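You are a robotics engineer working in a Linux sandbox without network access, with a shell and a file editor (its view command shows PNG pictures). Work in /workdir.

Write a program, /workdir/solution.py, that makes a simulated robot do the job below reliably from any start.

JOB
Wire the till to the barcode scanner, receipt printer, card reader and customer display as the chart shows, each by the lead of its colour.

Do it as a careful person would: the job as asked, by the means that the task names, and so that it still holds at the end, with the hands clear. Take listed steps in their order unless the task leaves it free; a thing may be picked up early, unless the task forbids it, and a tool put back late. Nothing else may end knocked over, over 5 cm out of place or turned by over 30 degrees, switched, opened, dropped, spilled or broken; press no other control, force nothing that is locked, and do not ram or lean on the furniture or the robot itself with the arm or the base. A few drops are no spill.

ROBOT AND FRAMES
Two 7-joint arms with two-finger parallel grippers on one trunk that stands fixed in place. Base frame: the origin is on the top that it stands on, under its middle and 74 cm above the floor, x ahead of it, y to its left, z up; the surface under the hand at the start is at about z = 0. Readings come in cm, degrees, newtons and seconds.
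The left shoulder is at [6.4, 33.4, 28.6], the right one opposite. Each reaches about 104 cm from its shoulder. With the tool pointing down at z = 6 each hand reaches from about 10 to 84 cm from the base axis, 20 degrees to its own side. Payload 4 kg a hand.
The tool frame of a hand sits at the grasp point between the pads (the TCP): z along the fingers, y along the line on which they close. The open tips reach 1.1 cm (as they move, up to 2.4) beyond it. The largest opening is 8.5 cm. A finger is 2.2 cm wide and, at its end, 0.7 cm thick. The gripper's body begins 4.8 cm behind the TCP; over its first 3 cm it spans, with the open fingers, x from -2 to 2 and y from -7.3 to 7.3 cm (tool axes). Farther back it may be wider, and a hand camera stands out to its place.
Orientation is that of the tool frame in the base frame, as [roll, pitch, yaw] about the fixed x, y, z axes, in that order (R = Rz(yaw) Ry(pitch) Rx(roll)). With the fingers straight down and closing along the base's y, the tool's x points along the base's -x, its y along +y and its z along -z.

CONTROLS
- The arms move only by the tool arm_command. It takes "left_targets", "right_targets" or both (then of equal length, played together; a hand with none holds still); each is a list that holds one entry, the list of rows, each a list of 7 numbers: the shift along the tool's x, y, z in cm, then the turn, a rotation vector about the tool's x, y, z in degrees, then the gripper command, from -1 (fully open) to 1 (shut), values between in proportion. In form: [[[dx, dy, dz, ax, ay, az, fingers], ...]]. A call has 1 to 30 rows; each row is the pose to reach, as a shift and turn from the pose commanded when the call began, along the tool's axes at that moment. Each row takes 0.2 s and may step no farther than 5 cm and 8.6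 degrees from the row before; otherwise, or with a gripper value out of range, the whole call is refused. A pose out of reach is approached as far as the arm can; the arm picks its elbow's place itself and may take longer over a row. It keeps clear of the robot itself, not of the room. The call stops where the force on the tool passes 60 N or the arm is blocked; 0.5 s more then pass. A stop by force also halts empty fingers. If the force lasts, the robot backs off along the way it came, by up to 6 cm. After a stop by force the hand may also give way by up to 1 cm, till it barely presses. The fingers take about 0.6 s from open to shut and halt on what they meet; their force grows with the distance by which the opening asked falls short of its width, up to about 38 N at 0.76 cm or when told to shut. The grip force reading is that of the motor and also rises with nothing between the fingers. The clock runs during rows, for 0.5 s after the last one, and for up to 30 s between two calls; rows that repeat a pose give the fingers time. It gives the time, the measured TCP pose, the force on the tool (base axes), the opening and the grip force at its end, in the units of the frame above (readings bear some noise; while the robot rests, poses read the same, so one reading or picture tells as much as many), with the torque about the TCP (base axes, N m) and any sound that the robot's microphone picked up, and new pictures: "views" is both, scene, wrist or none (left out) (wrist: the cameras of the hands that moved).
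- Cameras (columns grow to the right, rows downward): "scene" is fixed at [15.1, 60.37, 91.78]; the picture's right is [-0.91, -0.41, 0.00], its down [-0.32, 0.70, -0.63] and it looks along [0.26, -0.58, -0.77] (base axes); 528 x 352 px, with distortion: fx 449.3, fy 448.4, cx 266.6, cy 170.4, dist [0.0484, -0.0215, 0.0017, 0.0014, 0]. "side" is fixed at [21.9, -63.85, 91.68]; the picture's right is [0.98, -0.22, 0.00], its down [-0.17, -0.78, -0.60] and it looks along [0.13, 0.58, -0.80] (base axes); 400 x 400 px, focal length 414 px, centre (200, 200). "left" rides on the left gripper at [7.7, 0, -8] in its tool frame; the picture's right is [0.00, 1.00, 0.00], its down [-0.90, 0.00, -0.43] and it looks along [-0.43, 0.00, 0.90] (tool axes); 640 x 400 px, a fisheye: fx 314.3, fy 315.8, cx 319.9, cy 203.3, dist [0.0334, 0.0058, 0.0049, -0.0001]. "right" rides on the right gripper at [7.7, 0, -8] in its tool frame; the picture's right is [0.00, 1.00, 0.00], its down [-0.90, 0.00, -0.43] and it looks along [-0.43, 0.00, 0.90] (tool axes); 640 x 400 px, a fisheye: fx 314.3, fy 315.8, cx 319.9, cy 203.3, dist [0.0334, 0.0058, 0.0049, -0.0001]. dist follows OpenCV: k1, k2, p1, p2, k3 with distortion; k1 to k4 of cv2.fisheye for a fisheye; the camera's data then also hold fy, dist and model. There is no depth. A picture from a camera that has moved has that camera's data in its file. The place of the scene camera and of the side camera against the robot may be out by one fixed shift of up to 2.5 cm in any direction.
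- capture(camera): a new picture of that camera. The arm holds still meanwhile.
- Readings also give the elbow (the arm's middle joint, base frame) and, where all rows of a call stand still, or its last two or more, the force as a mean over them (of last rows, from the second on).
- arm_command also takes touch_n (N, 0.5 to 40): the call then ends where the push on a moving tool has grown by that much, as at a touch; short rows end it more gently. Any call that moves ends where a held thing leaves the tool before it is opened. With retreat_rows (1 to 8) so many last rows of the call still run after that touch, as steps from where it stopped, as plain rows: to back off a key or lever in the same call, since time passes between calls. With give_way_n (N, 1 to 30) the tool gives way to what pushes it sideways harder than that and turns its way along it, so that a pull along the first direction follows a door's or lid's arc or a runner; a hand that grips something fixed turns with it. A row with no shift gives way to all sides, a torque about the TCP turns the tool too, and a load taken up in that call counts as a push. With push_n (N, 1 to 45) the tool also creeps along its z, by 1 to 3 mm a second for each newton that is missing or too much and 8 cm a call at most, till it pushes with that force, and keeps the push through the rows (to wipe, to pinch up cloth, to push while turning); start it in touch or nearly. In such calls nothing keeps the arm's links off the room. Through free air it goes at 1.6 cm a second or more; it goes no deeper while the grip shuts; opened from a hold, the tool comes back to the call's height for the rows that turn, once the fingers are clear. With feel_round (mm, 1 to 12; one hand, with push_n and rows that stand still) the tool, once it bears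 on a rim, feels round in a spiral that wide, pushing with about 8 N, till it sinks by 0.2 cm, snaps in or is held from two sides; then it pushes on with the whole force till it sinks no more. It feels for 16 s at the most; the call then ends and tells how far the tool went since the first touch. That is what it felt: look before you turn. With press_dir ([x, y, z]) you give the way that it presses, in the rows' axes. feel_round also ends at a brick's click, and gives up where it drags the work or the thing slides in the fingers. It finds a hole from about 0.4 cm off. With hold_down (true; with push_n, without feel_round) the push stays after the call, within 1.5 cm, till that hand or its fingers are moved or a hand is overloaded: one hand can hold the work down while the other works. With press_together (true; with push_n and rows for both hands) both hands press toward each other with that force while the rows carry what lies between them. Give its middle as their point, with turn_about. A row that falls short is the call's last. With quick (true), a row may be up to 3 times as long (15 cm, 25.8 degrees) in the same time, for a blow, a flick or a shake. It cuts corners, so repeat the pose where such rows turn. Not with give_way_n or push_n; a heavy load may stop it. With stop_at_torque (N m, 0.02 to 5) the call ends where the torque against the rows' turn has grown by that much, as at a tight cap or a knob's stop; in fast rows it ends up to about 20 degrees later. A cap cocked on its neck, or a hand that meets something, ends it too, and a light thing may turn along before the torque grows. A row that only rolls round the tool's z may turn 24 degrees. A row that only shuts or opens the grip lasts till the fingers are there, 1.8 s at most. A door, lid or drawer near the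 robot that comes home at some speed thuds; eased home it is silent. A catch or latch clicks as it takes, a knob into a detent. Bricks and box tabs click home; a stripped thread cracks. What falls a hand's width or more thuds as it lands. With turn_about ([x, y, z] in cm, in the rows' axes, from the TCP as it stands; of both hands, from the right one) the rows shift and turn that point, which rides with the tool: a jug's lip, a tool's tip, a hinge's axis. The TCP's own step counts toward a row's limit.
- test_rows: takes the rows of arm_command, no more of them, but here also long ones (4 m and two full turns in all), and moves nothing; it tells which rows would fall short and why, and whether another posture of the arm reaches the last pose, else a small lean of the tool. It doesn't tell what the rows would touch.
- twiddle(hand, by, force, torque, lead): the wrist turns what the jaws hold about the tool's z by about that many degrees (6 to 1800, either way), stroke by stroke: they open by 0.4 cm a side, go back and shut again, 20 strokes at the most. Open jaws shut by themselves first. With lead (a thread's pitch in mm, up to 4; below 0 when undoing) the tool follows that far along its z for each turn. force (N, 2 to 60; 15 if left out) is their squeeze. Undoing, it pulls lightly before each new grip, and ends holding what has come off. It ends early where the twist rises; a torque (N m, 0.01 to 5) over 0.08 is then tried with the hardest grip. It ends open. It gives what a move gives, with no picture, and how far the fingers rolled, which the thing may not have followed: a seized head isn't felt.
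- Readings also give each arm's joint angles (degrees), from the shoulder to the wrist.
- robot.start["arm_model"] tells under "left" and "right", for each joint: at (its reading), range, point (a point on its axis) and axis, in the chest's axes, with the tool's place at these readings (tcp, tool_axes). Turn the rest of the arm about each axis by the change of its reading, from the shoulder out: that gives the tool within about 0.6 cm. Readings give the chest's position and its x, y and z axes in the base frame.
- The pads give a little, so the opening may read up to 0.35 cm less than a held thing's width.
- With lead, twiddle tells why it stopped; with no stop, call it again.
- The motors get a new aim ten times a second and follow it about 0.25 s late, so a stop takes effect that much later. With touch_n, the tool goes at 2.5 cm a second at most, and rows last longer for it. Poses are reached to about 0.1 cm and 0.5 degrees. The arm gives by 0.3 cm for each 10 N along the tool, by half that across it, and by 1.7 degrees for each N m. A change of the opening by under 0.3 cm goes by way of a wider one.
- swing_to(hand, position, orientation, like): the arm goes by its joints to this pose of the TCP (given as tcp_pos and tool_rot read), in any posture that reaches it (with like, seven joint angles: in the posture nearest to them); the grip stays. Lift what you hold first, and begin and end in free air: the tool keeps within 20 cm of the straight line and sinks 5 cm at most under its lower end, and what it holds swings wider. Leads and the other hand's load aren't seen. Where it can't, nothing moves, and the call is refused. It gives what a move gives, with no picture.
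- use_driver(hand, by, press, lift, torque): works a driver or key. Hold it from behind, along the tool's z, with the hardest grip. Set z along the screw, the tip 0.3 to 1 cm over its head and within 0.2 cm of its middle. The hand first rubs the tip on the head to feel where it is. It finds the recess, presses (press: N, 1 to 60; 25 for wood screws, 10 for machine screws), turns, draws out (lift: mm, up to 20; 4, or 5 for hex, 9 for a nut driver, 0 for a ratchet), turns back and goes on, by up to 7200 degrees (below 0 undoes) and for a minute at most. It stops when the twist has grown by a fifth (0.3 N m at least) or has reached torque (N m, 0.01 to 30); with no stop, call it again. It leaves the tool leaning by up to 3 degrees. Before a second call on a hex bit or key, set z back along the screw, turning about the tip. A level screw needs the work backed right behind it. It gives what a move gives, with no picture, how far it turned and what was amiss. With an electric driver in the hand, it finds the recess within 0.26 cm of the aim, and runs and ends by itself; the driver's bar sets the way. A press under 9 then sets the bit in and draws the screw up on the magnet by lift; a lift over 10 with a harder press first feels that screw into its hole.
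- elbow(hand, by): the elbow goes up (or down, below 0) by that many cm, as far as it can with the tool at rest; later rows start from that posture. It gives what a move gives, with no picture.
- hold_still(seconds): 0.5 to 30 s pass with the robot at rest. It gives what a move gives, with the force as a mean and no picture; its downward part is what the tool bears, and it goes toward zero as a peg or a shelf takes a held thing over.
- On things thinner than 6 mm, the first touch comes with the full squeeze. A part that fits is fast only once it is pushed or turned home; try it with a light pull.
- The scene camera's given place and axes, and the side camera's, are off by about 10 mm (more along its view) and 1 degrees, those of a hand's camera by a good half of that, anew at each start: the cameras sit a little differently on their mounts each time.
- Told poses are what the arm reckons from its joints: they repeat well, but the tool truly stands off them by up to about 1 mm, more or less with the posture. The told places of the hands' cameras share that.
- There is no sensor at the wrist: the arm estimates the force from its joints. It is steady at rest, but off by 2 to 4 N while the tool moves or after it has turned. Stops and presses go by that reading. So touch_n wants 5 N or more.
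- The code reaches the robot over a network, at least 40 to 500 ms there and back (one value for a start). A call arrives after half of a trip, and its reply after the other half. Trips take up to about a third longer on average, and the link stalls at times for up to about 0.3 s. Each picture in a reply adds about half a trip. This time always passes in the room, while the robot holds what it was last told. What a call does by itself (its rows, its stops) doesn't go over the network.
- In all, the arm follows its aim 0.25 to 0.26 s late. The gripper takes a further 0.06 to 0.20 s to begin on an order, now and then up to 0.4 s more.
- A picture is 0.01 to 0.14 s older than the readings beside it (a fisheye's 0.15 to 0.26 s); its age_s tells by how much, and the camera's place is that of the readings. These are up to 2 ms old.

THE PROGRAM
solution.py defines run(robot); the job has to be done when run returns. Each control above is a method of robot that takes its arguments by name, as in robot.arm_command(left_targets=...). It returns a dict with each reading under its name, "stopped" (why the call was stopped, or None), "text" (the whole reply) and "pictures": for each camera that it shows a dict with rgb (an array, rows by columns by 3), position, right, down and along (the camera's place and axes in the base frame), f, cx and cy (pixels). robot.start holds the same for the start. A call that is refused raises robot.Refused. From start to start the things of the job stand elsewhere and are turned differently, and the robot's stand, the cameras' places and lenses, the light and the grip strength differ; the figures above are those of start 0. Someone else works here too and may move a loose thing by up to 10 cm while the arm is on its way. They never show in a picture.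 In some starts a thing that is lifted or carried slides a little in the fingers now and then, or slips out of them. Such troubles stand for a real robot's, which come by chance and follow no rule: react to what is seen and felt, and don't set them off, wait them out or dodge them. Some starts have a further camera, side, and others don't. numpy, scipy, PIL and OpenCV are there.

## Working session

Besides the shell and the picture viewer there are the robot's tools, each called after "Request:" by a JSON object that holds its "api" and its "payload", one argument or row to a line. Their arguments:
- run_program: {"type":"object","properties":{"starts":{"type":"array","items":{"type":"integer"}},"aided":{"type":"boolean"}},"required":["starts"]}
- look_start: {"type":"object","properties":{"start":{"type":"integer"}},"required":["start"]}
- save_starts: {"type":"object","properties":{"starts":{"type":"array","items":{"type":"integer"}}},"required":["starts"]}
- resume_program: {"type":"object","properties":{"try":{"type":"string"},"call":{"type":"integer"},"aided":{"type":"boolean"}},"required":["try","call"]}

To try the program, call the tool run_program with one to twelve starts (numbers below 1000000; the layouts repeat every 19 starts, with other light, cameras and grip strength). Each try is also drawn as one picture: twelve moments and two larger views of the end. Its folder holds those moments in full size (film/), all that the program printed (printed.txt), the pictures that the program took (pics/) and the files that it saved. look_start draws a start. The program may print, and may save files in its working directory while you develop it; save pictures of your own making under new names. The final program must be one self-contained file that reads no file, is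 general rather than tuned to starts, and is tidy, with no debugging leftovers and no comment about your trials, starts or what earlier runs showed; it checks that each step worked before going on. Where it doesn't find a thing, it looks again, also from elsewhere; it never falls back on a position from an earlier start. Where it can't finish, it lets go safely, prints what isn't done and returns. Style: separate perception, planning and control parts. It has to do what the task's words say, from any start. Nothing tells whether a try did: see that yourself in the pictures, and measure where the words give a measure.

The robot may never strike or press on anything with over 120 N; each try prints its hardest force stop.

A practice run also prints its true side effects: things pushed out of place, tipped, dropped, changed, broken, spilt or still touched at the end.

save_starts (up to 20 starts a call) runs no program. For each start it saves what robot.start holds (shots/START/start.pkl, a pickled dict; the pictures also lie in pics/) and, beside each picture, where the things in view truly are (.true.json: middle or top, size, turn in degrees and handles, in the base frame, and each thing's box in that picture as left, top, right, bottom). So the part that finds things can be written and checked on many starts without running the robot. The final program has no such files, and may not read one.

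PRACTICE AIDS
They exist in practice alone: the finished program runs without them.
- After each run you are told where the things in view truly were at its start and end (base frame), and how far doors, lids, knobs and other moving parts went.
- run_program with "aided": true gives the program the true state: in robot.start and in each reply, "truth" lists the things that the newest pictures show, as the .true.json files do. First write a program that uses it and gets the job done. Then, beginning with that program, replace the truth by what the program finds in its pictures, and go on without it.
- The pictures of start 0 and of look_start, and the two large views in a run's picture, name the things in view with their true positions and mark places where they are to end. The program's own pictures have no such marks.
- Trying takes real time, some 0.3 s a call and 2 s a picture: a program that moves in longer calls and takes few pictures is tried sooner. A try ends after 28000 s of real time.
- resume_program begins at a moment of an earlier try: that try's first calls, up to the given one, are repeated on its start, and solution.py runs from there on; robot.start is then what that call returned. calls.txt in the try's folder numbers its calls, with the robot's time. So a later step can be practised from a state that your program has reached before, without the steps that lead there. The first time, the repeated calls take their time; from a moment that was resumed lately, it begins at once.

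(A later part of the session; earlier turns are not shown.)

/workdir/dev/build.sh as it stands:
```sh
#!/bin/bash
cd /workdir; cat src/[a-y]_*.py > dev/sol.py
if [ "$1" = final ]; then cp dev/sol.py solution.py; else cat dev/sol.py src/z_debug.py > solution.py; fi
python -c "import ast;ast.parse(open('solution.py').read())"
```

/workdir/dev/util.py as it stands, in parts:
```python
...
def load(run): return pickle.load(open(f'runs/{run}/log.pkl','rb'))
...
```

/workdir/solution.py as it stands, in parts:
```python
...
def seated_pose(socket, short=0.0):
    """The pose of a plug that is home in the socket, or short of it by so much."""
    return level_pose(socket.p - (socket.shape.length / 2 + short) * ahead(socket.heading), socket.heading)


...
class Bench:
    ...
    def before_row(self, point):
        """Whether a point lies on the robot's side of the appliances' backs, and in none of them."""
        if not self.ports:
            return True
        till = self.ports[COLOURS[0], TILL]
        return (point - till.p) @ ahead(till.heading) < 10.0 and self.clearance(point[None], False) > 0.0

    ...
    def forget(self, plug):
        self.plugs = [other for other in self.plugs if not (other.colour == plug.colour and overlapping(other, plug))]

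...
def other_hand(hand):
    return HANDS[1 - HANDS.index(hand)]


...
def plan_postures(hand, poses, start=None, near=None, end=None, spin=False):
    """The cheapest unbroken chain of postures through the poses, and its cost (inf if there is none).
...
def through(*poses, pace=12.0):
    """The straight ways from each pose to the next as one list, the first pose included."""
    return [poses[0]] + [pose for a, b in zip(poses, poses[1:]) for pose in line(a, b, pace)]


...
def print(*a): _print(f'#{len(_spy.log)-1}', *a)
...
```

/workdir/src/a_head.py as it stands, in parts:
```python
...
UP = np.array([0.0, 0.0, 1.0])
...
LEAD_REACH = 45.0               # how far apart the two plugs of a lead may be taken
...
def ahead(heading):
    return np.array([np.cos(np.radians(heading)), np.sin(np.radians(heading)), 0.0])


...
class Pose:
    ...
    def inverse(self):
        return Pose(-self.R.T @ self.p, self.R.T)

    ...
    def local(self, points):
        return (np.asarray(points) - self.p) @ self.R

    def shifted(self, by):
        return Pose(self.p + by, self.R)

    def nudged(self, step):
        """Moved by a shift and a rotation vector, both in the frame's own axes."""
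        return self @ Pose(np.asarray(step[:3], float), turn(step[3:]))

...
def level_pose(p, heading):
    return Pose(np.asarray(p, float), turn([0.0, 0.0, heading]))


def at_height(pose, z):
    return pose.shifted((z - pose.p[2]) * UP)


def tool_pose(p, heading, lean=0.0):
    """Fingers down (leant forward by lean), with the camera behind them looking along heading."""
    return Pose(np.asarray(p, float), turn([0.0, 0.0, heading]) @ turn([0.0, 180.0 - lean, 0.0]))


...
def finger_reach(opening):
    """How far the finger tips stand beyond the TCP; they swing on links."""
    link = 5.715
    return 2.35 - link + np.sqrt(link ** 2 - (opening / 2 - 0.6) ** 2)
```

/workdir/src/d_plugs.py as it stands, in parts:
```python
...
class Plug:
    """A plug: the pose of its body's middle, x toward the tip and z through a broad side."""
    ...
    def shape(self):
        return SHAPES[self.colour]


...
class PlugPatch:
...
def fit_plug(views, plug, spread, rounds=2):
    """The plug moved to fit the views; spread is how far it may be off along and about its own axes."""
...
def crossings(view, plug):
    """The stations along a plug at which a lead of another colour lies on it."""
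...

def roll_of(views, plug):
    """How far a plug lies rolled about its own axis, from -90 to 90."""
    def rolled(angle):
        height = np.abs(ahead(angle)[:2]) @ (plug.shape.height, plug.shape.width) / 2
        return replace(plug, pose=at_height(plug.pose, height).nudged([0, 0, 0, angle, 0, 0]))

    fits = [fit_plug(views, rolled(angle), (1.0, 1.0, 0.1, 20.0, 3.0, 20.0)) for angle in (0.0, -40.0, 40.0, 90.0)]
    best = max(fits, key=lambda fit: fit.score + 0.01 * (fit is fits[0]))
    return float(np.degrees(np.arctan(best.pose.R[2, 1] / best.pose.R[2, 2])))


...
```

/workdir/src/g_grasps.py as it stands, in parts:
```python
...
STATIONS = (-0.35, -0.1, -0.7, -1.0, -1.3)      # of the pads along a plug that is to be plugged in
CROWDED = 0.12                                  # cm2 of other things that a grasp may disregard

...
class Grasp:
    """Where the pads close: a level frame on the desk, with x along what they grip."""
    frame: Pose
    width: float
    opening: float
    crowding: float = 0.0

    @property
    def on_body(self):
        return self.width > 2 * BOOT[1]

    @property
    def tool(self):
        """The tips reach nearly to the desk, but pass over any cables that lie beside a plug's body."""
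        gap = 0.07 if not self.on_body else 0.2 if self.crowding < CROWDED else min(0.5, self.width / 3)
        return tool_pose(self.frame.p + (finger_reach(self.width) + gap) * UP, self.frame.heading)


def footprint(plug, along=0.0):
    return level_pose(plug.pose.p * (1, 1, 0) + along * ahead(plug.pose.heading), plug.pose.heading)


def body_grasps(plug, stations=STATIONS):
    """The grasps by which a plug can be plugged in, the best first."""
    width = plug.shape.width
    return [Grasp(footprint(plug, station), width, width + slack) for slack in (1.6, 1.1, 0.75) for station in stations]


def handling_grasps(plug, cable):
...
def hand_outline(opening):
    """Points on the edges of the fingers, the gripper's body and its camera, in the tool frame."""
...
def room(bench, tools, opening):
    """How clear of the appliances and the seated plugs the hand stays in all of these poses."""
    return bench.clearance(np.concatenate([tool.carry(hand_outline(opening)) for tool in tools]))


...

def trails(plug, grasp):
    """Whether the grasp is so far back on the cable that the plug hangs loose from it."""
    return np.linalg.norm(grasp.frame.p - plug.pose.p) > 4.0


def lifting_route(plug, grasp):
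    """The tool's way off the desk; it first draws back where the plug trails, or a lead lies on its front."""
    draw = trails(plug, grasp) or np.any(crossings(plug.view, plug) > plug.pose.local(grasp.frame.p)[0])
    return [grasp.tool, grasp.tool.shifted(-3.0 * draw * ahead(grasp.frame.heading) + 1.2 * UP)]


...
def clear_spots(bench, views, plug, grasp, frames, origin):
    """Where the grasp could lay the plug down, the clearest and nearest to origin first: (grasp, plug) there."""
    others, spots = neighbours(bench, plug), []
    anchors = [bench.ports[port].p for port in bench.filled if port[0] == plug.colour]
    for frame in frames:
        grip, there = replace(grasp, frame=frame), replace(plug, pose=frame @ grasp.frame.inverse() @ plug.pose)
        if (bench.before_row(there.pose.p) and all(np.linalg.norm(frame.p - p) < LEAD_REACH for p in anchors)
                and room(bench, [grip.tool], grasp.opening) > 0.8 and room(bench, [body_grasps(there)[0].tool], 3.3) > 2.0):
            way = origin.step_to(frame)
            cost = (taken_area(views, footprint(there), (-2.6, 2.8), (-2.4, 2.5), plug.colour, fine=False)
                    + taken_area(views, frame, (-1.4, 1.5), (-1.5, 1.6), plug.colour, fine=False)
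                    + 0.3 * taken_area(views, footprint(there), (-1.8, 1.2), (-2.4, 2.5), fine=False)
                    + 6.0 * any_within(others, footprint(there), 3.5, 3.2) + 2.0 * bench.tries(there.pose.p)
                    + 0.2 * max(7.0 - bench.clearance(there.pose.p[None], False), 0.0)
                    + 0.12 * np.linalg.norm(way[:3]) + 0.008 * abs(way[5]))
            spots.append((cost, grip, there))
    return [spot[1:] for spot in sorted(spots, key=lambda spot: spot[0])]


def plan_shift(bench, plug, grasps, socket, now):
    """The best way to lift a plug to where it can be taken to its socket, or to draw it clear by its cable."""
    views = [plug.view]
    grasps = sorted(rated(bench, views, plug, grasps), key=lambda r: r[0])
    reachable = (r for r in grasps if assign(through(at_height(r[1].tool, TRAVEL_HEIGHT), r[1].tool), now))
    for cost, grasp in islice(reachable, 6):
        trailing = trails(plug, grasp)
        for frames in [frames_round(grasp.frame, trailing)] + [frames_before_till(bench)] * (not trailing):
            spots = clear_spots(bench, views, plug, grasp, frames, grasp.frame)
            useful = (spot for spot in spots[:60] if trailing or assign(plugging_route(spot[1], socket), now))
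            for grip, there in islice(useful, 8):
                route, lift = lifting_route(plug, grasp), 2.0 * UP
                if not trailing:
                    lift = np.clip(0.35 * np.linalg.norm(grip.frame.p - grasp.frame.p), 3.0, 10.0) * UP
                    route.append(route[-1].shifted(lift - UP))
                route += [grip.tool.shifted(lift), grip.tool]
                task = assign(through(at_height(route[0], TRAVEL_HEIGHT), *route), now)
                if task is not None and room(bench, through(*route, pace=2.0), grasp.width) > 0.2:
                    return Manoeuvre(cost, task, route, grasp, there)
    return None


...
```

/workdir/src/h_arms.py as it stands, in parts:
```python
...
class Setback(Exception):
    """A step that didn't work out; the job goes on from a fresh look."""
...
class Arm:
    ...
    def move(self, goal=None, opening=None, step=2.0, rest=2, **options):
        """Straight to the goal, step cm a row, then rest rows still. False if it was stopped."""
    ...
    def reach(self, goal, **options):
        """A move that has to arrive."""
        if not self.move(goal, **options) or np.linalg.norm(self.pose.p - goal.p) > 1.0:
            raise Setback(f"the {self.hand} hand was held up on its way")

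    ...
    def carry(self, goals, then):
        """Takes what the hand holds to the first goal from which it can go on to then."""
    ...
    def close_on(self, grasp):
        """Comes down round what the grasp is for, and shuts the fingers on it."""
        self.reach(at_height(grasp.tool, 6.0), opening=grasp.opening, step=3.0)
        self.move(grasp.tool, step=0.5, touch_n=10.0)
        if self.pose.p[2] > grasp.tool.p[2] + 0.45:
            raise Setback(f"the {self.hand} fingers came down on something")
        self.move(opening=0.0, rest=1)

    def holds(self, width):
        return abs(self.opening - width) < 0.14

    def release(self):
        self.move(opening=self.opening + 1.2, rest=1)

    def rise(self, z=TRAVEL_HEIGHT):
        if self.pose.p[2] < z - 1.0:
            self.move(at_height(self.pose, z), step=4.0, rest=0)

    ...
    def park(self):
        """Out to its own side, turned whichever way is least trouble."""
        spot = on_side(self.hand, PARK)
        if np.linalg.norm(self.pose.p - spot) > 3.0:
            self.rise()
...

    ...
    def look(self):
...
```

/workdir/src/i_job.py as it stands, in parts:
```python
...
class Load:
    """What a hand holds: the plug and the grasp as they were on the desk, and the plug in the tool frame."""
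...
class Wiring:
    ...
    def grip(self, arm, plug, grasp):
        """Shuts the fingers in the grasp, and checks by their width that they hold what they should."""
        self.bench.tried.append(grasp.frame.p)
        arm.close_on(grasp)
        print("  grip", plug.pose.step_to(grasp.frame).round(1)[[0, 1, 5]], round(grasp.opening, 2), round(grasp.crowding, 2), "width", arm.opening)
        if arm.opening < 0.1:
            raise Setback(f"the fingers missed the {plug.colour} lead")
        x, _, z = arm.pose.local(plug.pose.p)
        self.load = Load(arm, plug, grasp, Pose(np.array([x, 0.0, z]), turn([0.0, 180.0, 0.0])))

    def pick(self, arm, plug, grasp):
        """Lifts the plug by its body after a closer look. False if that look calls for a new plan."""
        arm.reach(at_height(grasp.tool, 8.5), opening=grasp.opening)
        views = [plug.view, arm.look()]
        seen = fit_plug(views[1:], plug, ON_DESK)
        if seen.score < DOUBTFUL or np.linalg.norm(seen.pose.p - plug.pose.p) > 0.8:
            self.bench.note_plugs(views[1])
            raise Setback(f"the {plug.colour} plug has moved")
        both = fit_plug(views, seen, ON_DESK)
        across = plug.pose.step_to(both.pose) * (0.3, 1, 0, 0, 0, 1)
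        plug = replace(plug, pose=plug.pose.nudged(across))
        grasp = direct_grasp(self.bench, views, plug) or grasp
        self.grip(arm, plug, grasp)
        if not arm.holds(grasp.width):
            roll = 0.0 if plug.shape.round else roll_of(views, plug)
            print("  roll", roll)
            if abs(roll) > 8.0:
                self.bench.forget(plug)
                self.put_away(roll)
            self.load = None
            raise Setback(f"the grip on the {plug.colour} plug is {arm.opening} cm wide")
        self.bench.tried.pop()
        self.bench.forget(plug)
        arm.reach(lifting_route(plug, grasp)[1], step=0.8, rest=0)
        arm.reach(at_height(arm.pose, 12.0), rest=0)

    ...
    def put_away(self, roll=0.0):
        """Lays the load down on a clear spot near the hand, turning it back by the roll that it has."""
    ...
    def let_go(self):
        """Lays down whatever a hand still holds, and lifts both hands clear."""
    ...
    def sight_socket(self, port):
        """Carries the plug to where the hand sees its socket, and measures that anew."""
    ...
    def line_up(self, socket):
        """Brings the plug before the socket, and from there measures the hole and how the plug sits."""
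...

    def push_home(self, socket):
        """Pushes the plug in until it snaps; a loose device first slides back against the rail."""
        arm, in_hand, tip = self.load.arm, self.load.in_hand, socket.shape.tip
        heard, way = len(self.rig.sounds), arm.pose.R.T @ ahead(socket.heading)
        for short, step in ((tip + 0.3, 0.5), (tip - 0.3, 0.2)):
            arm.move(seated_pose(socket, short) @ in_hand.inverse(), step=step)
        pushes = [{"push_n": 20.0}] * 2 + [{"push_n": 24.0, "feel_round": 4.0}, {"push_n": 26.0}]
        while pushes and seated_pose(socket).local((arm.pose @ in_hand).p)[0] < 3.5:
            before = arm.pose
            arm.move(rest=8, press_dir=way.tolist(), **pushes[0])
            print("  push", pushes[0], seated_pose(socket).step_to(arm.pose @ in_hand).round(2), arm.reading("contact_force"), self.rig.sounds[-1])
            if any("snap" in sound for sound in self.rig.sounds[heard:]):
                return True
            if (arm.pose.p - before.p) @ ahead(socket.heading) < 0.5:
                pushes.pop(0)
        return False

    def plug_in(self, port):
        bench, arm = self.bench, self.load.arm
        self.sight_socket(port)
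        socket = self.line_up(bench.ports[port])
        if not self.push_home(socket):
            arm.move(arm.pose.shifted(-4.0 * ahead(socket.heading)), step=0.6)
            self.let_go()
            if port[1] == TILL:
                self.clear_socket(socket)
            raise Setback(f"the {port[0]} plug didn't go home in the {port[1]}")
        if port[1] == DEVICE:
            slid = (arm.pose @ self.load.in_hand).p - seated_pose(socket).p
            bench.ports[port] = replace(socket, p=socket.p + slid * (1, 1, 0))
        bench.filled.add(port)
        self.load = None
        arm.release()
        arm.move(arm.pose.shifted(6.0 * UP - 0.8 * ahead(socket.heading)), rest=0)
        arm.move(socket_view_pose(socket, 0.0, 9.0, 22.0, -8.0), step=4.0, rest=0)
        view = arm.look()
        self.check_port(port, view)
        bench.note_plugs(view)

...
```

View /tmp/a.png

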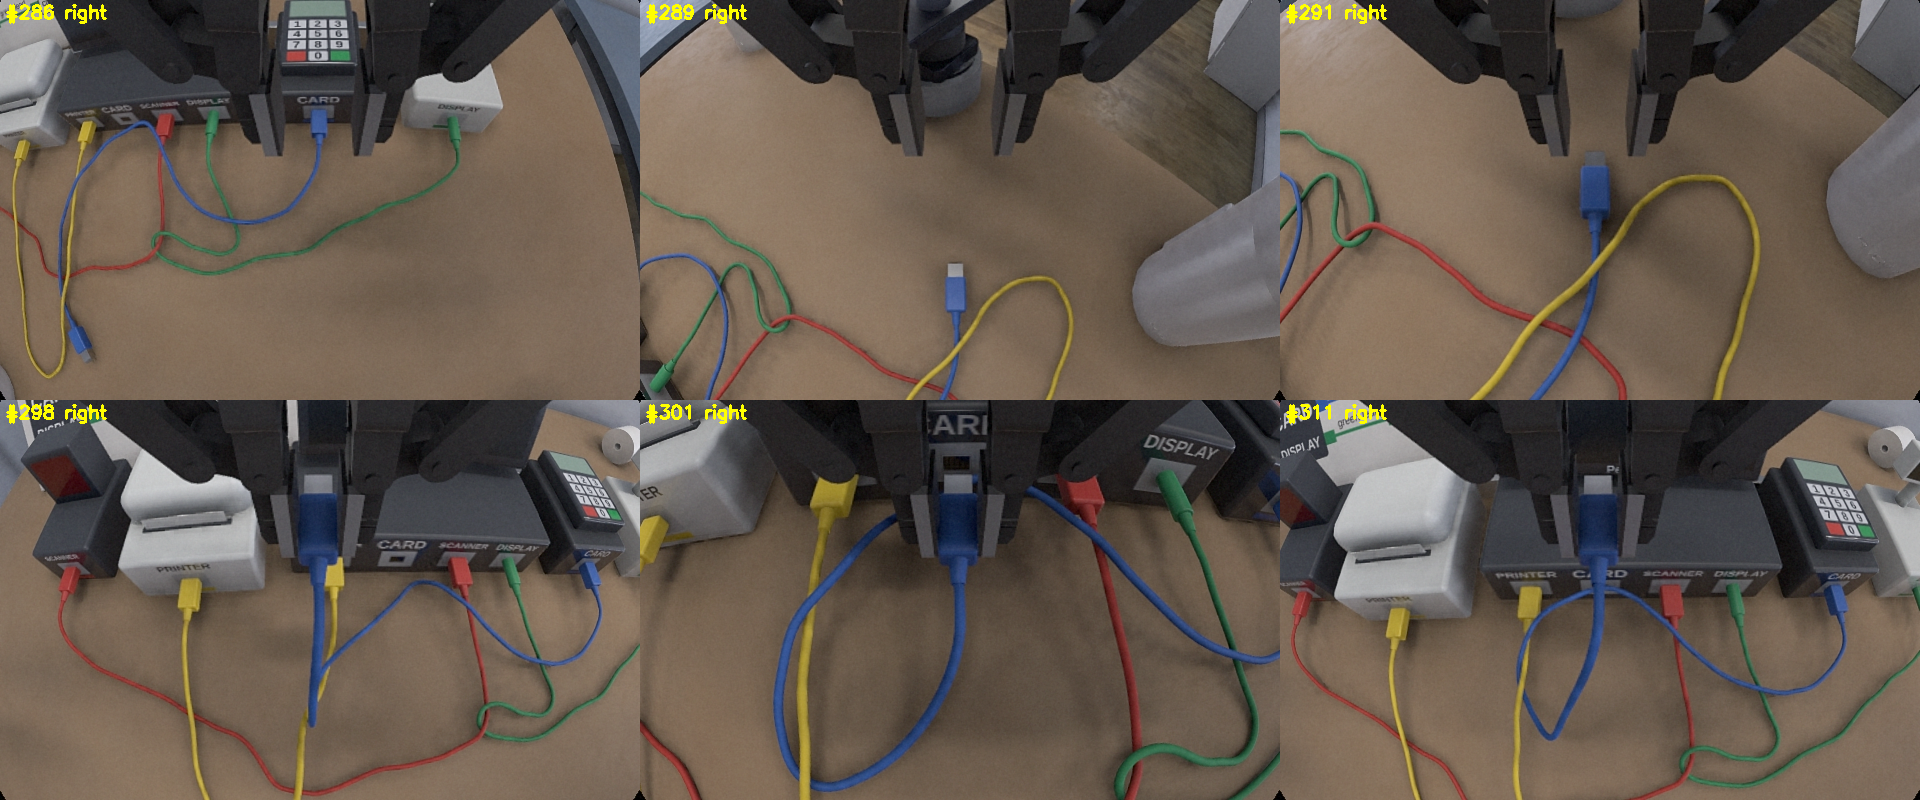

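```bash
cd /workdir; cp -r src /tmp/src_before_ctx6; python - <<'E'
import re
def sub(f,a,b,n=1):
    s=open(f).read(); assert s.count(a)>=1,(f,a); open(f,'w').write(s.replace(a,b) if n==0 else s.replace(a,b,n))
g='src/g_grasps.py'; j='src/i_job.py'; h='src/h_arms.py'; a='src/a_head.py'; d='src/d_plugs.py'
sub(g,'''    crowding: float = 0.0

    @property
    def on_body''','''    crowding: float = 0.0
    roll: float = 0.0           # of the hand about that x, for a plug that lies on its edge

    @property
    def on_body''')
sub(g,'''        gap = 0.07 if not self.on_body else 0.2 if self.crowding < CROWDED else min(0.5, self.width / 3)
        return tool_pose(self.frame.p + (finger_reach(self.width) + gap) * UP, self.frame.heading)
''','''        if self.roll:
            tips = self.frame.nudged([0.0, 0.0, 0.65 * self.width, self.roll, 0.0, 0.0])
            tool = tips @ tool_pose(finger_reach(self.width) * UP, 0.0)
            lowest = tool.carry(hand_outline(self.opening))[:, 2].min()
            return tool.nudged([0.0, 0.0, (lowest - 0.1) / -tool.R[2, 2], 0.0, 0.0, 0.0])
        gap = 0.07 if not self.on_body else 0.2 if self.crowding < CROWDED else min(0.5, self.width / 3)
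        return tool_pose(self.frame.p + (finger_reach(self.width) + gap) * UP, self.frame.heading)

    @property
    def approach(self):
        return self.tool.nudged([0.0, 0.0, -3.3, 0.0, 0.0, 0.0])
''')
sub(g,'''def trails(plug, grasp):''','''def rolled_grasp(bench, arm, plug, roll):
    """A grasp square to the sides of a plug that lies on its edge; None if the hand can't take one."""
    for grasp in body_grasps(plug)[-len(STATIONS):] if 8.0 < abs(roll) < 70.0 else ():
        grasp = replace(grasp, roll=np.sign(roll) * min(abs(roll) + 8.0, 45.0))
        way = through(at_height(arm.pose, 8.5), grasp.approach, grasp.tool, at_height(grasp.tool, 12.0))
        if room(bench, way, grasp.opening) > 0.2 and np.isfinite(plan_postures(arm.hand, way, start=arm.joints)[1]):
            return grasp
    return None


def trails(plug, grasp):''')
sub(g,'''        if (bench.before_row(there.pose.p) and all(np.linalg.norm(frame.p - p) < LEAD_REACH for p in anchors)
''','''        if (bench.before_row(there.pose.p) and all(np.linalg.norm(frame.p - p) < LEAD_REACH for p in anchors)
                and min(np.linalg.norm(there.pose.p), np.linalg.norm(frame.p) + 3.0) > FOOT_ROOM
''')
sub(g,'''CROWDED = 0.12 ''','''FOOT_ROOM = 18.0                                # no plug is laid down nearer to the robot's axis
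CROWDED = 0.12 ''')
sub(h,'''        self.reach(at_height(grasp.tool, 6.0), opening=grasp.opening, step=3.0)''','''        self.reach(grasp.approach, opening=grasp.opening, step=3.0)''')
sub(d,'''    def rolled(angle):
        height = np.abs(ahead(angle)[:2]) @ (plug.shape.height, plug.shape.width) / 2
        return replace(plug, pose=at_height(plug.pose, height).nudged([0, 0, 0, angle, 0, 0]))

    fits = [fit_plug(views, rolled(angle), (1.0''','''    fits = [fit_plug(views, rolled(plug, angle), (1.0''')
sub(d,'''def roll_of(views, plug):''','''def rolled(plug, angle):
    """The plug as it would lie on the desk rolled by that angle."""
    height = np.abs(ahead(angle)[:2]) @ (plug.shape.height, plug.shape.width) / 2
    return replace(plug, pose=at_height(plug.pose, height).nudged([0, 0, 0, angle, 0, 0]))


def roll_of(views, plug):''')
sub(j,'''    def pick(self, arm, plug, grasp):
        """Lifts the plug by its body after a closer look. False if that look calls for a new plan."""''','''    def regrip(self, views):
        """Mends a grip of the wrong width: a plug on its edge is taken with the hand rolled, else laid anew."""
        arm, plug = self.load.arm, self.load.plug
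        roll = 0.0 if plug.shape.round else roll_of(views, plug)
        print("  roll", roll)
        if abs(roll) > 8.0:
            self.rig.arms[other_hand(arm.hand)].park()
            grasp = rolled_grasp(self.bench, arm, plug, roll)
            if grasp is not None:
                self.load = None
                arm.release()
                arm.rise(8.5)
                self.grip(arm, replace(plug, pose=at_height(plug.pose, rolled(plug, roll).pose.p[2])), grasp)
                if arm.holds(grasp.width):
                    return
                roll -= grasp.roll
            self.bench.forget(plug)
            self.put_away(roll)
        self.load = None
        raise Setback(f"the fingers don't hold the {plug.colour} plug by its sides")

    def pick(self, arm, plug, grasp):
        """Lifts the plug by its body after a closer look."""''')
sub(j,'''            roll = 0.0 if plug.shape.round else roll_of(views, plug)
            print("  roll", roll)
            if abs(roll) > 8.0:
                self.bench.forget(plug)
                self.put_away(roll)
            self.load = None
            raise Setback(f"the grip on the {plug.colour} plug is {arm.opening} cm wide")
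        self.bench.tried.pop()
        self.bench.forget(plug)
        arm.reach(lifting_route(plug, grasp)[1], step=0.8, rest=0)''','''            self.regrip(views)
        self.bench.tried.pop()
        self.bench.forget(plug)
        arm.reach(lifting_route(plug, self.load.grasp)[1], step=0.8, rest=0)''')
sub(j,'''        self.load = Load(arm, plug, grasp, Pose''','''        self.load = Load(arm, plug, replace(grasp, roll=0.0), Pose''')
sub(j,'''        arm.reach(lifting_route(plug, self.load.grasp)[1], step=0.8, rest=0)''','''        arm.reach(arm.pose.shifted(lift_off(plug, grasp)), step=0.8, rest=0)''')
sub(g,'''def lifting_route(plug, grasp):
    """The tool's way off the desk; it first draws back where the plug trails, or a lead lies on its front."""
    draw = trails(plug, grasp) or np.any(crossings(plug.view, plug) > plug.pose.local(grasp.frame.p)[0])
    return [grasp.tool, grasp.tool.shifted(-3.0 * draw * ahead(grasp.frame.heading) + 1.2 * UP)]''','''def lift_off(plug, grasp):
    """The tool's first step off the desk; it draws back where the plug trails, or a lead lies on its front."""
    draw = trails(plug, grasp) or np.any(crossings(plug.view, plug) > plug.pose.local(grasp.frame.p)[0])
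    return -3.0 * draw * ahead(grasp.frame.heading) + 1.2 * UP''')
sub(g,'''route, lift = lifting_route(plug, grasp), 2.0 * UP''','''route, lift = [grasp.tool, grasp.tool.shifted(lift_off(plug, grasp))], 2.0 * UP''')
sub(j,'''    def push_home(self, socket):''','''    def sweep(self, socket):
        """Comes down close before the socket, to press any cable that hangs there out of the way."""
        tip = socket.shape.tip
        for short, z in ((tip + 1.4, 2.4), (tip + 0.3, 2.4), (tip + 0.3, -1.1), (tip + 0.3, 0.0)):
            pose = seated_pose(socket, short).shifted(z * UP) @ self.load.in_hand.inverse()
            self.load.arm.move(pose, step=0.6, touch_n=8.0)

    def push_home(self, socket):''')
sub(j,'''        self.sight_socket(port)
        socket = self.line_up(bench.ports[port])
        if not self.push_home(socket):
            arm.move(arm.pose.shifted(-4.0 * ahead(socket.heading)), step=0.6)
            self.let_go()''','''        for again in (False, True):
            self.sight_socket(port)
            socket = self.line_up(bench.ports[port])
            if again:
                self.sweep(socket)
            if self.push_home(socket):
                break
            arm.move(arm.pose.shifted(-4.0 * ahead(socket.heading)), step=0.6)
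            arm.rise(12.0)
        else:
            self.let_go()''')
E
dev/build.sh && cat /tmp/state26.py >> solution.py; cat > dev/q3.py <<'E'
from util import *
np.set_printoptions(suppress=True,precision=2)
for r in (20,35,45,-45):
    g=Grasp(level_pose((30,0,0),0),1.6,2.35,roll=r); t=g.tool
    pl=rolled(Plug('blue',level_pose((30,0,0.7),0)),r)
    print(r,t.p,t.R[:,2],t.local(pl.pose.p),(t.inverse()@pl.pose).R.round(2).tolist(),t.carry(hand_outline(2.35))[:,2].min())
E
python dev/q3.py
```

```text
20 [30.   -0.69  2.94] [ 0.    0.34 -0.94] [ 0.   -0.04  2.12] [[-1.0, -0.0, -0.0], [0.0, 1.0, -0.0], [0.0, 0.0, -1.0]] 0.10000000000000009
35 [30.   -1.45  3.11] [ 0.    0.57 -0.82] [ 0.   -0.    2.53] [[-1.0, -0.0, -0.0], [0.0, 1.0, 0.0], [0.0, -0.0, -1.0]] 0.10000000000000009
45 [30.   -2.06  3.1 ] [ 0.    0.71 -0.71] [0.   0.01 2.9 ] [[-1.0, 0.0, -0.0], [0.0, 1.0, -0.0], [0.0, 0.0, -1.0]] 0.10000000000000009
-45 [30.    2.06  3.1 ] [ 0.   -0.71 -0.71] [ 0.   -0.01  2.9 ] [[-1.0, -0.0, -0.0], [0.0, 1.0, 0.0], [0.0, -0.0, -1.0]] 0.10000000000000009
```

```bash
cd /workdir; python - <<'E'
def sub(f,a,b):
    s=open(f).read(); assert s.count(a)==1,(f,a); open(f,'w').write(s.replace(a,b))
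g='src/g_grasps.py'
sub(g,'''    for grasp in body_grasps(plug)[-len(STATIONS):] if 8.0 < abs(roll) < 70.0 else ():
        grasp = replace(grasp, roll=np.sign(roll) * min(abs(roll) + 8.0, 45.0))
''','''    width = plug.shape.width
    for station in STATIONS if abs(roll) < 65.0 else ():
        grasp = Grasp(footprint(plug, station), width, width + 0.6, roll=np.sign(roll) * min(abs(roll) + 8.0, 38.0))
''')
E
dev/build.sh && cat /tmp/state26.py >> solution.py
```

```text
(no output)
```

Request:
{"api": "resume_program", "payload": {
  "try": "009_start26",
  "call": 316,
  "aided": true
}}

```text
start 26: the program ran to its end; ended at 851 s after 49 calls; force stops 0; side effects: none; picture: runs/011_start26/film.png
truly, at the start (base frame, cm): red lead middle [28.4, -7.4, 0.3]; red plug middle [22.2, 8.2, 0.6], turned 30.0 degrees; red plug middle [18.0, 5.8, 0.6], turned 30.0 degrees; yellow lead middle [33.8, -13.2, 0.4]; yellow plug middle [32.8, 3.5, 0.6], turned 12.0 degrees; yellow plug middle [28.5, 2.5, 0.6], turned 23.0 degrees; blue lead middle [22.2, 35.2, 0.5]; blue plug middle [24.6, 18.3, 0.7], turned -180.0 degrees; blue plug middle [19.8, 18.4, 0.7], turned -180.0 degrees; green lead middle [24.7, 27.0, 0.3]; green plug middle [34.4, 13.4, 0.6], turned -160.0 degrees; green plug middle [30.2, 10.9, 0.6], turned -152.0 degrees; card reader middle [46.7, -10.1, 4.0], turned -89.0 degrees; customer display middle [47.9, -25.1, 7.3], turned -90.0 degrees; till middle [49.5, 10.0, 9.7], turned -90.0 degrees; receipt printer middle [47.6, 31.4, 4.7], turned -88.0 degrees
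truly, at the end (base frame, cm): red lead middle [30.3, 23.3, 1.0]; red plug middle [41.6, 7.0, 2.7], turned -89.0 degrees; red plug middle [41.7, 46.0, 2.8], turned -90.0 degrees; yellow lead middle [24.5, 22.3, 1.0]; yellow plug middle [41.6, 18.6, 2.8], turned -89.0 degrees; yellow plug middle [39.7, 31.1, 2.8], turned -88.0 degrees; blue lead middle [36.6, 8.7, 2.2]; blue plug middle [41.7, -10.2, 2.8], turned -90.0 degrees; blue plug middle [41.6, 12.9, 2.9], turned -89.0 degrees; green lead middle [31.2, -6.0, 1.2]; green plug middle [41.7, 1.2, 2.8], turned -89.0 degrees; green plug middle [41.4, -25.1, 2.8], turned -91.0 degrees; barcode scanner middle [49.6, 46.0, 6.6], turned -90.0 degrees; receipt printer middle [47.7, 31.4, 4.7], turned -88.0 degrees; wiring chart middle [70.5, 43.0, 13.3], turned -87.0 degrees; till middle [49.6, 10.0, 9.7], turned -90.0 degrees
#0 ('red', 'till') [42.8   7.04  2.8 ] -0.0 0.1
#0 ('red', 'device') [43.05 46.02  2.8 ] 0.8 0.1
#0 ('yellow', 'till') [42.81 18.65  2.81] -0.0 0.1
#0 ('yellow', 'device') [41.05 31.15  2.8 ] 2.0 0.1
#0 ('blue', 'till') [42.82 12.84  2.8 ] -0.0 0.1
#0 ('blue', 'device') [ 42.85 -10.28   2.8 ] 1.2 0.1
#0 ('green', 'till') [42.8   1.26  2.8 ] -0.0 0.1
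#0 ('green', 'device') [ 42.7  -25.12   2.8 ] -0.9 0.1
#2 search {'blue'} [33. 10. 24.]
#2 ('blue', 'till') [35.7 10.7  0.7] -6 0.93 ('right', 0.9)
#9   grip [-0.3  0.   0. ] 3.2 0.02 width 2.09
#9   roll 20.381298202894502
#15   grip [-0.3  0.   0. ] 2.2 0.0 width 1.59
#20   sight True [42.82 12.84  2.8 ] -0.0 [42.88 12.84  2.81] -0.0
#23   slip [0.02 0.26] 1.59
#23   line up [ 0.11  0.03 -0.    0.    0.   -0.  ]
      #26 arm_command snap None
#26   push {'push_n': 20.0} [-0.16  0.01 -0.02 -0.51  1.7   0.65] [-18.4, -7.0, 5.7] snap
#30   check ('blue', 'till') 0.07
#33   check ('green', 'device') 0.01
#33   check ('blue', 'device') 0.03
#35   check ('green', 'till') -0.13
#35   check ('blue', 'till') 0.06
#35   check ('yellow', 'till') -0.1
#37   check ('red', 'till') -0.06
#47   check ('yellow', 'device') 0.17
#49   check ('red', 'device') 0.16
#49 All four leads are plugged in at both ends.
wall 173 cpu 12 sim 850.9 calls 50 pics 11
```

```bash
cd /workdir; dev/build.sh; tail -n 3 solution.py | cut -c1-120
```

```text
        _print(_tb.format_exc())
    _print('wall', round(_t.time() - t0), 'cpu', round(_t.process_time()), 'sim', _spy.log[-1]['time'], 'calls', len(_sp
    _pk.dump(_spy.log, open('slim.pkl', 'wb'))
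```

Request:
{"api": "run_program", "payload": {
  "starts": [31,32,33,34,35,36,37,38,39,40,42,44],
  "aided": true
}}

```text
start 31: the program ran to its end; ended at 626 s after 303 calls; force stops 0; side effects: none; picture: runs/012_start31/film.png
truly, at the start (base frame, cm): red lead middle [26.0, -14.8, 0.3]; red plug middle [27.3, 1.9, 0.6], turned 4.0 degrees; red plug middle [22.5, 1.6, 0.6], turned 4.0 degrees; yellow lead middle [37.7, -15.8, 0.3]; yellow plug middle [40.5, 0.8, 0.6], turned -9.0 degrees; yellow plug middle [35.8, 0.8, 0.6], turned -1.0 degrees; blue lead middle [34.8, 25.4, 0.3]; blue plug middle [28.3, 9.7, 0.7], turned 149.0 degrees; blue plug middle [24.2, 12.2, 0.7], turned 149.0 degrees; green lead middle [31.4, 39.7, 0.3]; green plug middle [39.0, 24.6, 0.7], turned -158.0 degrees; green plug middle [34.1, 23.1, 0.6], turned -163.0 degrees; card reader middle [47.3, -10.6, 4.0], turned -84.0 degrees; till middle [49.5, 10.0, 9.7], turned -90.0 degrees; receipt printer middle [49.5, 32.5, 4.7], turned -90.0 degrees; barcode scanner middle [47.3, 45.0, 6.6], turned -90.0 degrees
truly, at the end (base frame, cm): red lead middle [28.4, 26.4, 0.9]; red plug middle [41.6, 7.1, 2.8], turned -90.0 degrees; red plug middle [41.6, 45.1, 2.8], turned -90.0 degrees; yellow lead middle [29.8, 18.3, 1.5]; yellow plug middle [41.6, 32.5, 2.8], turned -90.0 degrees; yellow plug middle [41.6, 18.7, 2.8], turned -90.0 degrees; blue lead middle [25.9, 1.4, 1.1]; blue plug middle [41.8, 12.9, 2.8], turned -90.0 degrees; blue plug middle [41.4, -11.2, 2.8], turned -84.0 degrees; green lead middle [29.1, -5.3, 1.1]; green plug middle [41.6, 1.3, 2.8], turned -89.0 degrees; green plug middle [41.6, -24.5, 2.8], turned -90.0 degrees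; receipt printer middle [49.5, 32.5, 4.7], turned -90.0 degrees; barcode scanner middle [49.6, 45.0, 6.6], turned -91.0 degrees; till middle [49.6, 10.0, 9.7], turned -90.0 degrees; wiring chart middle [71.0, 46.1, 13.3], turned -88.0 degrees
0.    0.   -0.  ]
#189   push {'push_n': 20.0} [ 1.35 -0.03 -0.01 -0.2   0.3  -0.05] [-8.8, 0.8, 1.8] 
      #190 arm_command snap None
#190   push {'push_n': 20.0} [ 1.71 -0.03  0.01 -0.4   0.9   0.15] [-20.0, -1.3, 5.0] snap
#194   check ('blue', 'device') -0.14
#194 ('yellow', 'device') [35.8  0.9  0.6] 88 0.92 ('left', 7.4)
#205   grip [-1.3  0.  -0. ] 2.8 0.86 width 0.35
#205   roll -0.1566179023102021
#205   SETBACK the fingers don't hold the yellow plug by its sides
#207 ('yellow', 'till') [35.8  0.7  0.6] 89 0.92 ('left', 2.8)
#209   shift 0.1 [36.4  4.   2.5] [32.4  4.4  2.5] left 0.92
#213   grip [ 1.2 -0.  -0. ] 3.3 0.0 width 1.73
#219 ('yellow', 'till') [32.3  3.2  0.6] 84 0.72 ('left', 3.1)
#227   grip [-0.3  0.  -0. ] 3.3 0.0 width 1.73
#231   sight True [42.82 18.72  2.82] -0.1 [42.82 18.68  2.82] -0.1
#234   slip [-0.    0.05] 1.73
#234   line up [-0.   -0.05 -0.    0.    0.    0.  ]
      #237 arm_command snap None
#237   push {'push_n': 20.0} [-0.01 -0.01 -0.01  0.5   1.3  -0.16] [-20.4, 0.8, 7.2] snap
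#241   check ('yellow', 'till') 0.0
#241 ('yellow', 'device') [40.6  0.9  0.6] 90 0.91 ('left', 6.6)
#243   rake 0.58 [40.7 -6.4  2.6] [34.8 -6.4  2.6] left 0.92
#249 ('yellow', 'device') [36.6  0.8  0.6] 90 0.92 ('left', 5.4)
#252   stale [(array([40.3,  2.3,  0.6]), 73, 0.93)]
#252 ('yellow', 'device') [40.3  2.3  0.6] 73 0.93 ('left', 4.5)
#254   shift 0.2 [38.3 -3.2  2.4] [30.3 -3.7  2.4] left 0.93
#258   grip [-5.9  0.2 -9. ] 2.4 0.0 width 0.32
      #261 arm_command None stopped in row 5 (left hand): the force on the tool changed by as much as was asked; the commanded pose now lies on the row's line, as far along as the tool got
#263 ('yellow', 'device') [36.1 -2.7  0.6] 13 0.72 ('left', 4.2)
#271   grip [-0.4  0.  -0. ] 3.3 0.14 width 1.66
#276   sight True [42.84 32.54  2.82] -0.2 [42.83 32.5   2.81] -0.2
#279   slip [ 0.03 -1.15] 1.66
#279   line up [ 0.01 -0.07 -0.    0.    0.    0.  ]
      #282 arm_command snap None
#282   push {'push_n': 20.0} [-0.1   0.06 -0.    0.    1.5  -0.11] [-20.2, -1.5, 9.4] snap
#286   check ('yellow', 'device') 0.0
#289   check ('blue', 'device') -0.14
#289   check ('green', 'device') -0.04
#294   check ('blue', 'till') -0.12
#294   check ('green', 'till') -0.19
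#294   check ('yellow', 'till') -0.06
#296   check ('red', 'till') -0.08
#303   check ('red', 'device') 0.18
#303   check ('yellow', 'device') -0.01
#303 All four leads are plugged in at both ends.
wall 1006 cpu 59 sim 626.0 calls 304 pics 62

start 32: the program ran to its end; ended at 1300 s after 615 calls; force stops 1, the hardest at 75 N; side effects: none; picture: runs/012_start32/film.png
truly, at the start (base frame, cm): red lead middle [28.2, -11.0, 0.3]; red plug middle [24.1, 5.3, 0.6], turned 22.0 degrees; red plug middle [19.7, 3.5, 0.6], turned 22.0 degrees; yellow lead middle [42.3, -8.7, 4.0]; yellow plug middle [37.7, 5.3, 0.6], turned 32.0 degrees; yellow plug middle [33.7, 2.8, 0.6], turned 32.0 degrees; blue lead middle [23.3, 36.0, 0.3]; blue plug middle [25.7, 19.2, 0.7], turned -180.0 degrees; blue plug middle [20.9, 19.2, 0.7], turned -180.0 degrees; green lead middle [37.3, 35.1, 0.3]; green plug middle [37.5, 17.9, 0.6], turned 152.0 degrees; green plug middle [33.2, 20.2, 0.6], turned 152.0 degrees; receipt printer middle [49.5, 32.5, 4.7], turned -90.0 degrees; barcode scanner middle [46.4, 46.7, 6.6], turned -89.0 degrees; till middle [49.5, 10.0, 9.7], turned -90.0 degrees; wiring chart middle [69.7, 42.6, 13.3], turned -93.0 degrees
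truly, at the end (base frame, cm): red lead middle [29.9, 26.3, 1.5]; red plug middle [39.7, 46.5, 2.8], turned -88.0 degrees; red plug middle [41.6, 7.1, 2.8], turned -90.0 degrees; yellow lead middle [29.1, 23.5, 2.4]; yellow plug middle [32.3, 35.4, 0.9], turned 71.0 degrees; yellow plug middle [41.7, 18.7, 2.8], turned 90.0 degrees; blue lead middle [28.1, 6.7, 1.2]; blue plug middle [41.8, 12.9, 2.8], turned -90.0 degrees; blue plug middle [41.8, -11.0, 2.8], turned -92.0 degrees; green lead middle [28.0, -10.5, 0.9]; green plug middle [41.2, -24.2, 2.8], turned -85.0 degrees; green plug middle [41.6, 1.3, 2.8], turned -89.0 degrees; receipt printer middle [49.1, 32.1, 4.7], turned -87.0 degrees; barcode scanner middle [47.7, 46.7, 6.6], turned -89.0 degrees; till middle [49.6, 10.0, 9.7], turned -90.0 degrees; wiring chart middle [69.7, 42.6, 13.3], turned -93.0 degrees
hud None
#478 ('yellow', 'till') [31.   7.3  0.6] -96 0.94 ('left', 4.0)
#485   grip [-0.3 -0.  -0. ] 3.3 0.0 width 1.72
#489   sight True [42.91 18.66  2.79] 0.0 [42.94 18.67  2.79] 0.0
#492   slip [0.09 1.18] 1.72
#492   line up [ 0.03 -0.   -0.    0.    0.    0.  ]
      #495 arm_command snap None
#495   push {'push_n': 20.0} [ 0.12 -0.01 -0.03  0.1   1.2  -0.4 ] [-19.9, 1.3, 5.1] snap
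#499   check ('yellow', 'till') -0.09
#503   check ('green', 'device') -0.03
#503   check ('blue', 'device') -0.44
#506   check ('blue', 'till') -0.12
#506   check ('green', 'till') -0.08
#506   check ('yellow', 'till') -0.03
#508   check ('red', 'till') -0.07
#511   check ('red', 'device') -0.17
#511   check ('yellow', 'device') None
#515   check ('yellow', 'device') None
#517 search {'yellow'} [33. 10. 24.]
#517 ('yellow', 'device') [36.4 29.3  0.5] 28 0.85 ('left', 5.2)
#524   grip [-0.3  0.  -0. ] 3.3 0.0 width 1.07
#524   roll -87.6178634526847
#526   put away [34.6 32.9  0.6]
#531   SETBACK the fingers don't hold the yellow plug by its sides
#532 ('yellow', 'device') [34.6 32.9  0.6] 25 0.72 ('left', 6.3)
#540   grip [-0.3  0.   0. ] 3.3 0.0 width 1.11
#540   roll -88.19973672933514
#542   put away [33.8 35.8  0.6]
#547   SETBACK the fingers don't hold the yellow plug by its sides
#548 ('yellow', 'device') [33.8 35.8  0.6] 32 0.72 ('left', 6.9)
#556   grip [-0.4  0.   0. ] 3.3 0.0 width 1.11
#556   roll -88.02141633196416
#558   put away [34.  39.   0.6]
#563   SETBACK the fingers don't hold the yellow plug by its sides
#564 ('yellow', 'device') [34.  39.   0.6] 39 0.72 ('left', 6.3)
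#572   grip [-0.4 -0.  -0. ] 3.3 0.0 width 1.07
#572   roll -88.2571787154003
#574   put away [32.1 30.4  0.6]
#579   SETBACK the fingers don't hold the yellow plug by its sides
#580 ('yellow', 'device') [32.1 30.4  0.6] 3 0.72 ('left', 9.8)
#584   stale [(array([32. , 34.8,  0.6]), 47, 0.87)]
#584 ('yellow', 'device') [32.  34.8  0.6] 47 0.87 ('left', 8.6)
#591   grip [-0.4 -0.   0. ] 3.3 0.07 width 1.11
#591   roll -86.98479679952443
#593   put away [34.9 31.7  0.6]
#598   SETBACK the fingers don't hold the yellow plug by its sides
#599 ('yellow', 'device') [34.9 31.7  0.6] 11 0.72 ('left', 5.8)
#607   grip [-0.4  0.   0. ] 3.3 0.0 width 1.11
#607   roll -88.31034292849264
#609   put away [32.7 33.9  0.6]
#614   SETBACK the fingers don't hold the yellow plug by its sides
#615 Not done: the yellow lead isn't seen to be home in the device
wall 1844 cpu 187 sim 1299.8 calls 616 pics 119

start 33: the program ran to its end; ended at 758 s after 310 calls; force stops 0; side effects: none; picture: runs/012_start33/film.png
truly, at the start (base frame, cm): red lead middle [18.0, -1.5, 0.3]; red plug middle [24.2, 14.1, 0.6], turned -14.0 degrees; red plug middle [19.6, 15.2, 0.6], turned -14.0 degrees; yellow lead middle [22.7, 11.2, 0.6]; yellow plug middle [36.5, 20.3, 0.6], turned -48.0 degrees; yellow plug middle [33.3, 23.9, 0.6], turned -48.0 degrees; blue lead middle [62.6, 44.8, 0.4]; blue plug middle [49.4, 34.2, 0.7], turned 122.0 degrees; blue plug middle [46.8, 38.3, 0.7], turned 121.0 degrees; green lead middle [56.5, 34.5, 0.3]; green plug middle [44.0, 23.0, 0.6], turned 126.0 degrees; green plug middle [41.6, 27.2, 0.6], turned 125.0 degrees; card reader middle [32.1, -5.2, 4.0], turned -150.0 degrees; till middle [49.1, 7.4, 9.7], turned -135.0 degrees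; customer display middle [24.7, -17.0, 7.3], turned -135.0 degrees; receipt printer middle [62.8, 23.5, 4.7], turned -137.0 degrees
truly, at the end (base frame, cm): red lead middle [45.4, 28.6, 1.4]; red plug middle [41.6, 11.0, 2.8], turned -138.0 degrees; red plug middle [67.0, 37.1, 2.8], turned -132.0 degrees; yellow lead middle [39.0, 26.1, 1.4]; yellow plug middle [49.6, 19.1, 2.8], turned -132.0 degrees; yellow plug middle [57.5, 29.2, 2.8], turned -137.0 degrees; blue lead middle [26.8, 19.4, 1.1]; blue plug middle [45.8, 14.9, 2.8], turned -135.0 degrees; blue plug middle [28.9, 0.3, 2.8], turned -150.0 degrees; green lead middle [25.7, 11.1, 1.2]; green plug middle [37.4, 6.8, 2.8], turned -136.0 degrees; green plug middle [19.2, -11.4, 2.8], turned -135.0 degrees; receipt printer middle [62.9, 23.4, 4.7], turned -137.0 degrees; barcode scanner middle [72.7, 31.6, 6.6], turned -134.0 degrees; till middle [49.2, 7.4, 9.7], turned -135.0 degrees; till roll middle [29.0, -43.1, 3.3], turned -110.0 degrees
1 -0.2   0.1   0.17] [-4.6, 4.2, 0.7] snap
#170   check ('red', 'device') 0.03
#170 ('blue', 'device') [46.8 38.3  0.7] -148 0.97 ('left', 7.2)
#178   grip [-0.4  0.  -0. ] 2.35 0.14 width 1.6
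#182   sight True [28.72  0.67  2.74] -59.6 [28.7   0.64  2.76] -59.5
#185   slip [0.11 1.26] 1.6
#185   line up [ 0.06 -0.1  -0.    0.    0.   -0.  ]
      #188 arm_command snap None
#188   push {'push_n': 20.0} [ 1.5   0.05 -0.   -0.    0.4   0.3 ] [-2.4, 3.8, 1.2] snap
#192   check ('blue', 'device') 0.06
#192 ('blue', 'till') [45.8 33.3  0.7] -106 0.95 ('left', 4.5)
#199   grip [-0.7 -0.   0. ] 3.2 0.0 width 1.6
#203   sight True [46.48 14.15  2.78] -45.1 [46.46 14.14  2.78] -45.1
#206   slip [0.07 1.23] 1.6
#206   line up [-0.08 -0.11 -0.    0.    0.    0.  ]
      #209 arm_command snap None
#209   push {'push_n': 20.0} [ 0.1   0.08  0.03 -0.1   1.3   0.28] [-14.4, 14.7, 10.1] snap
#213   check ('blue', 'till') 0.04
#213 ('yellow', 'till') [34.9 20.1  0.6] 80 0.85 ('left', 7.0)
#220   grip [-1.  0. -0.] 3.3 1.8 width 1.72
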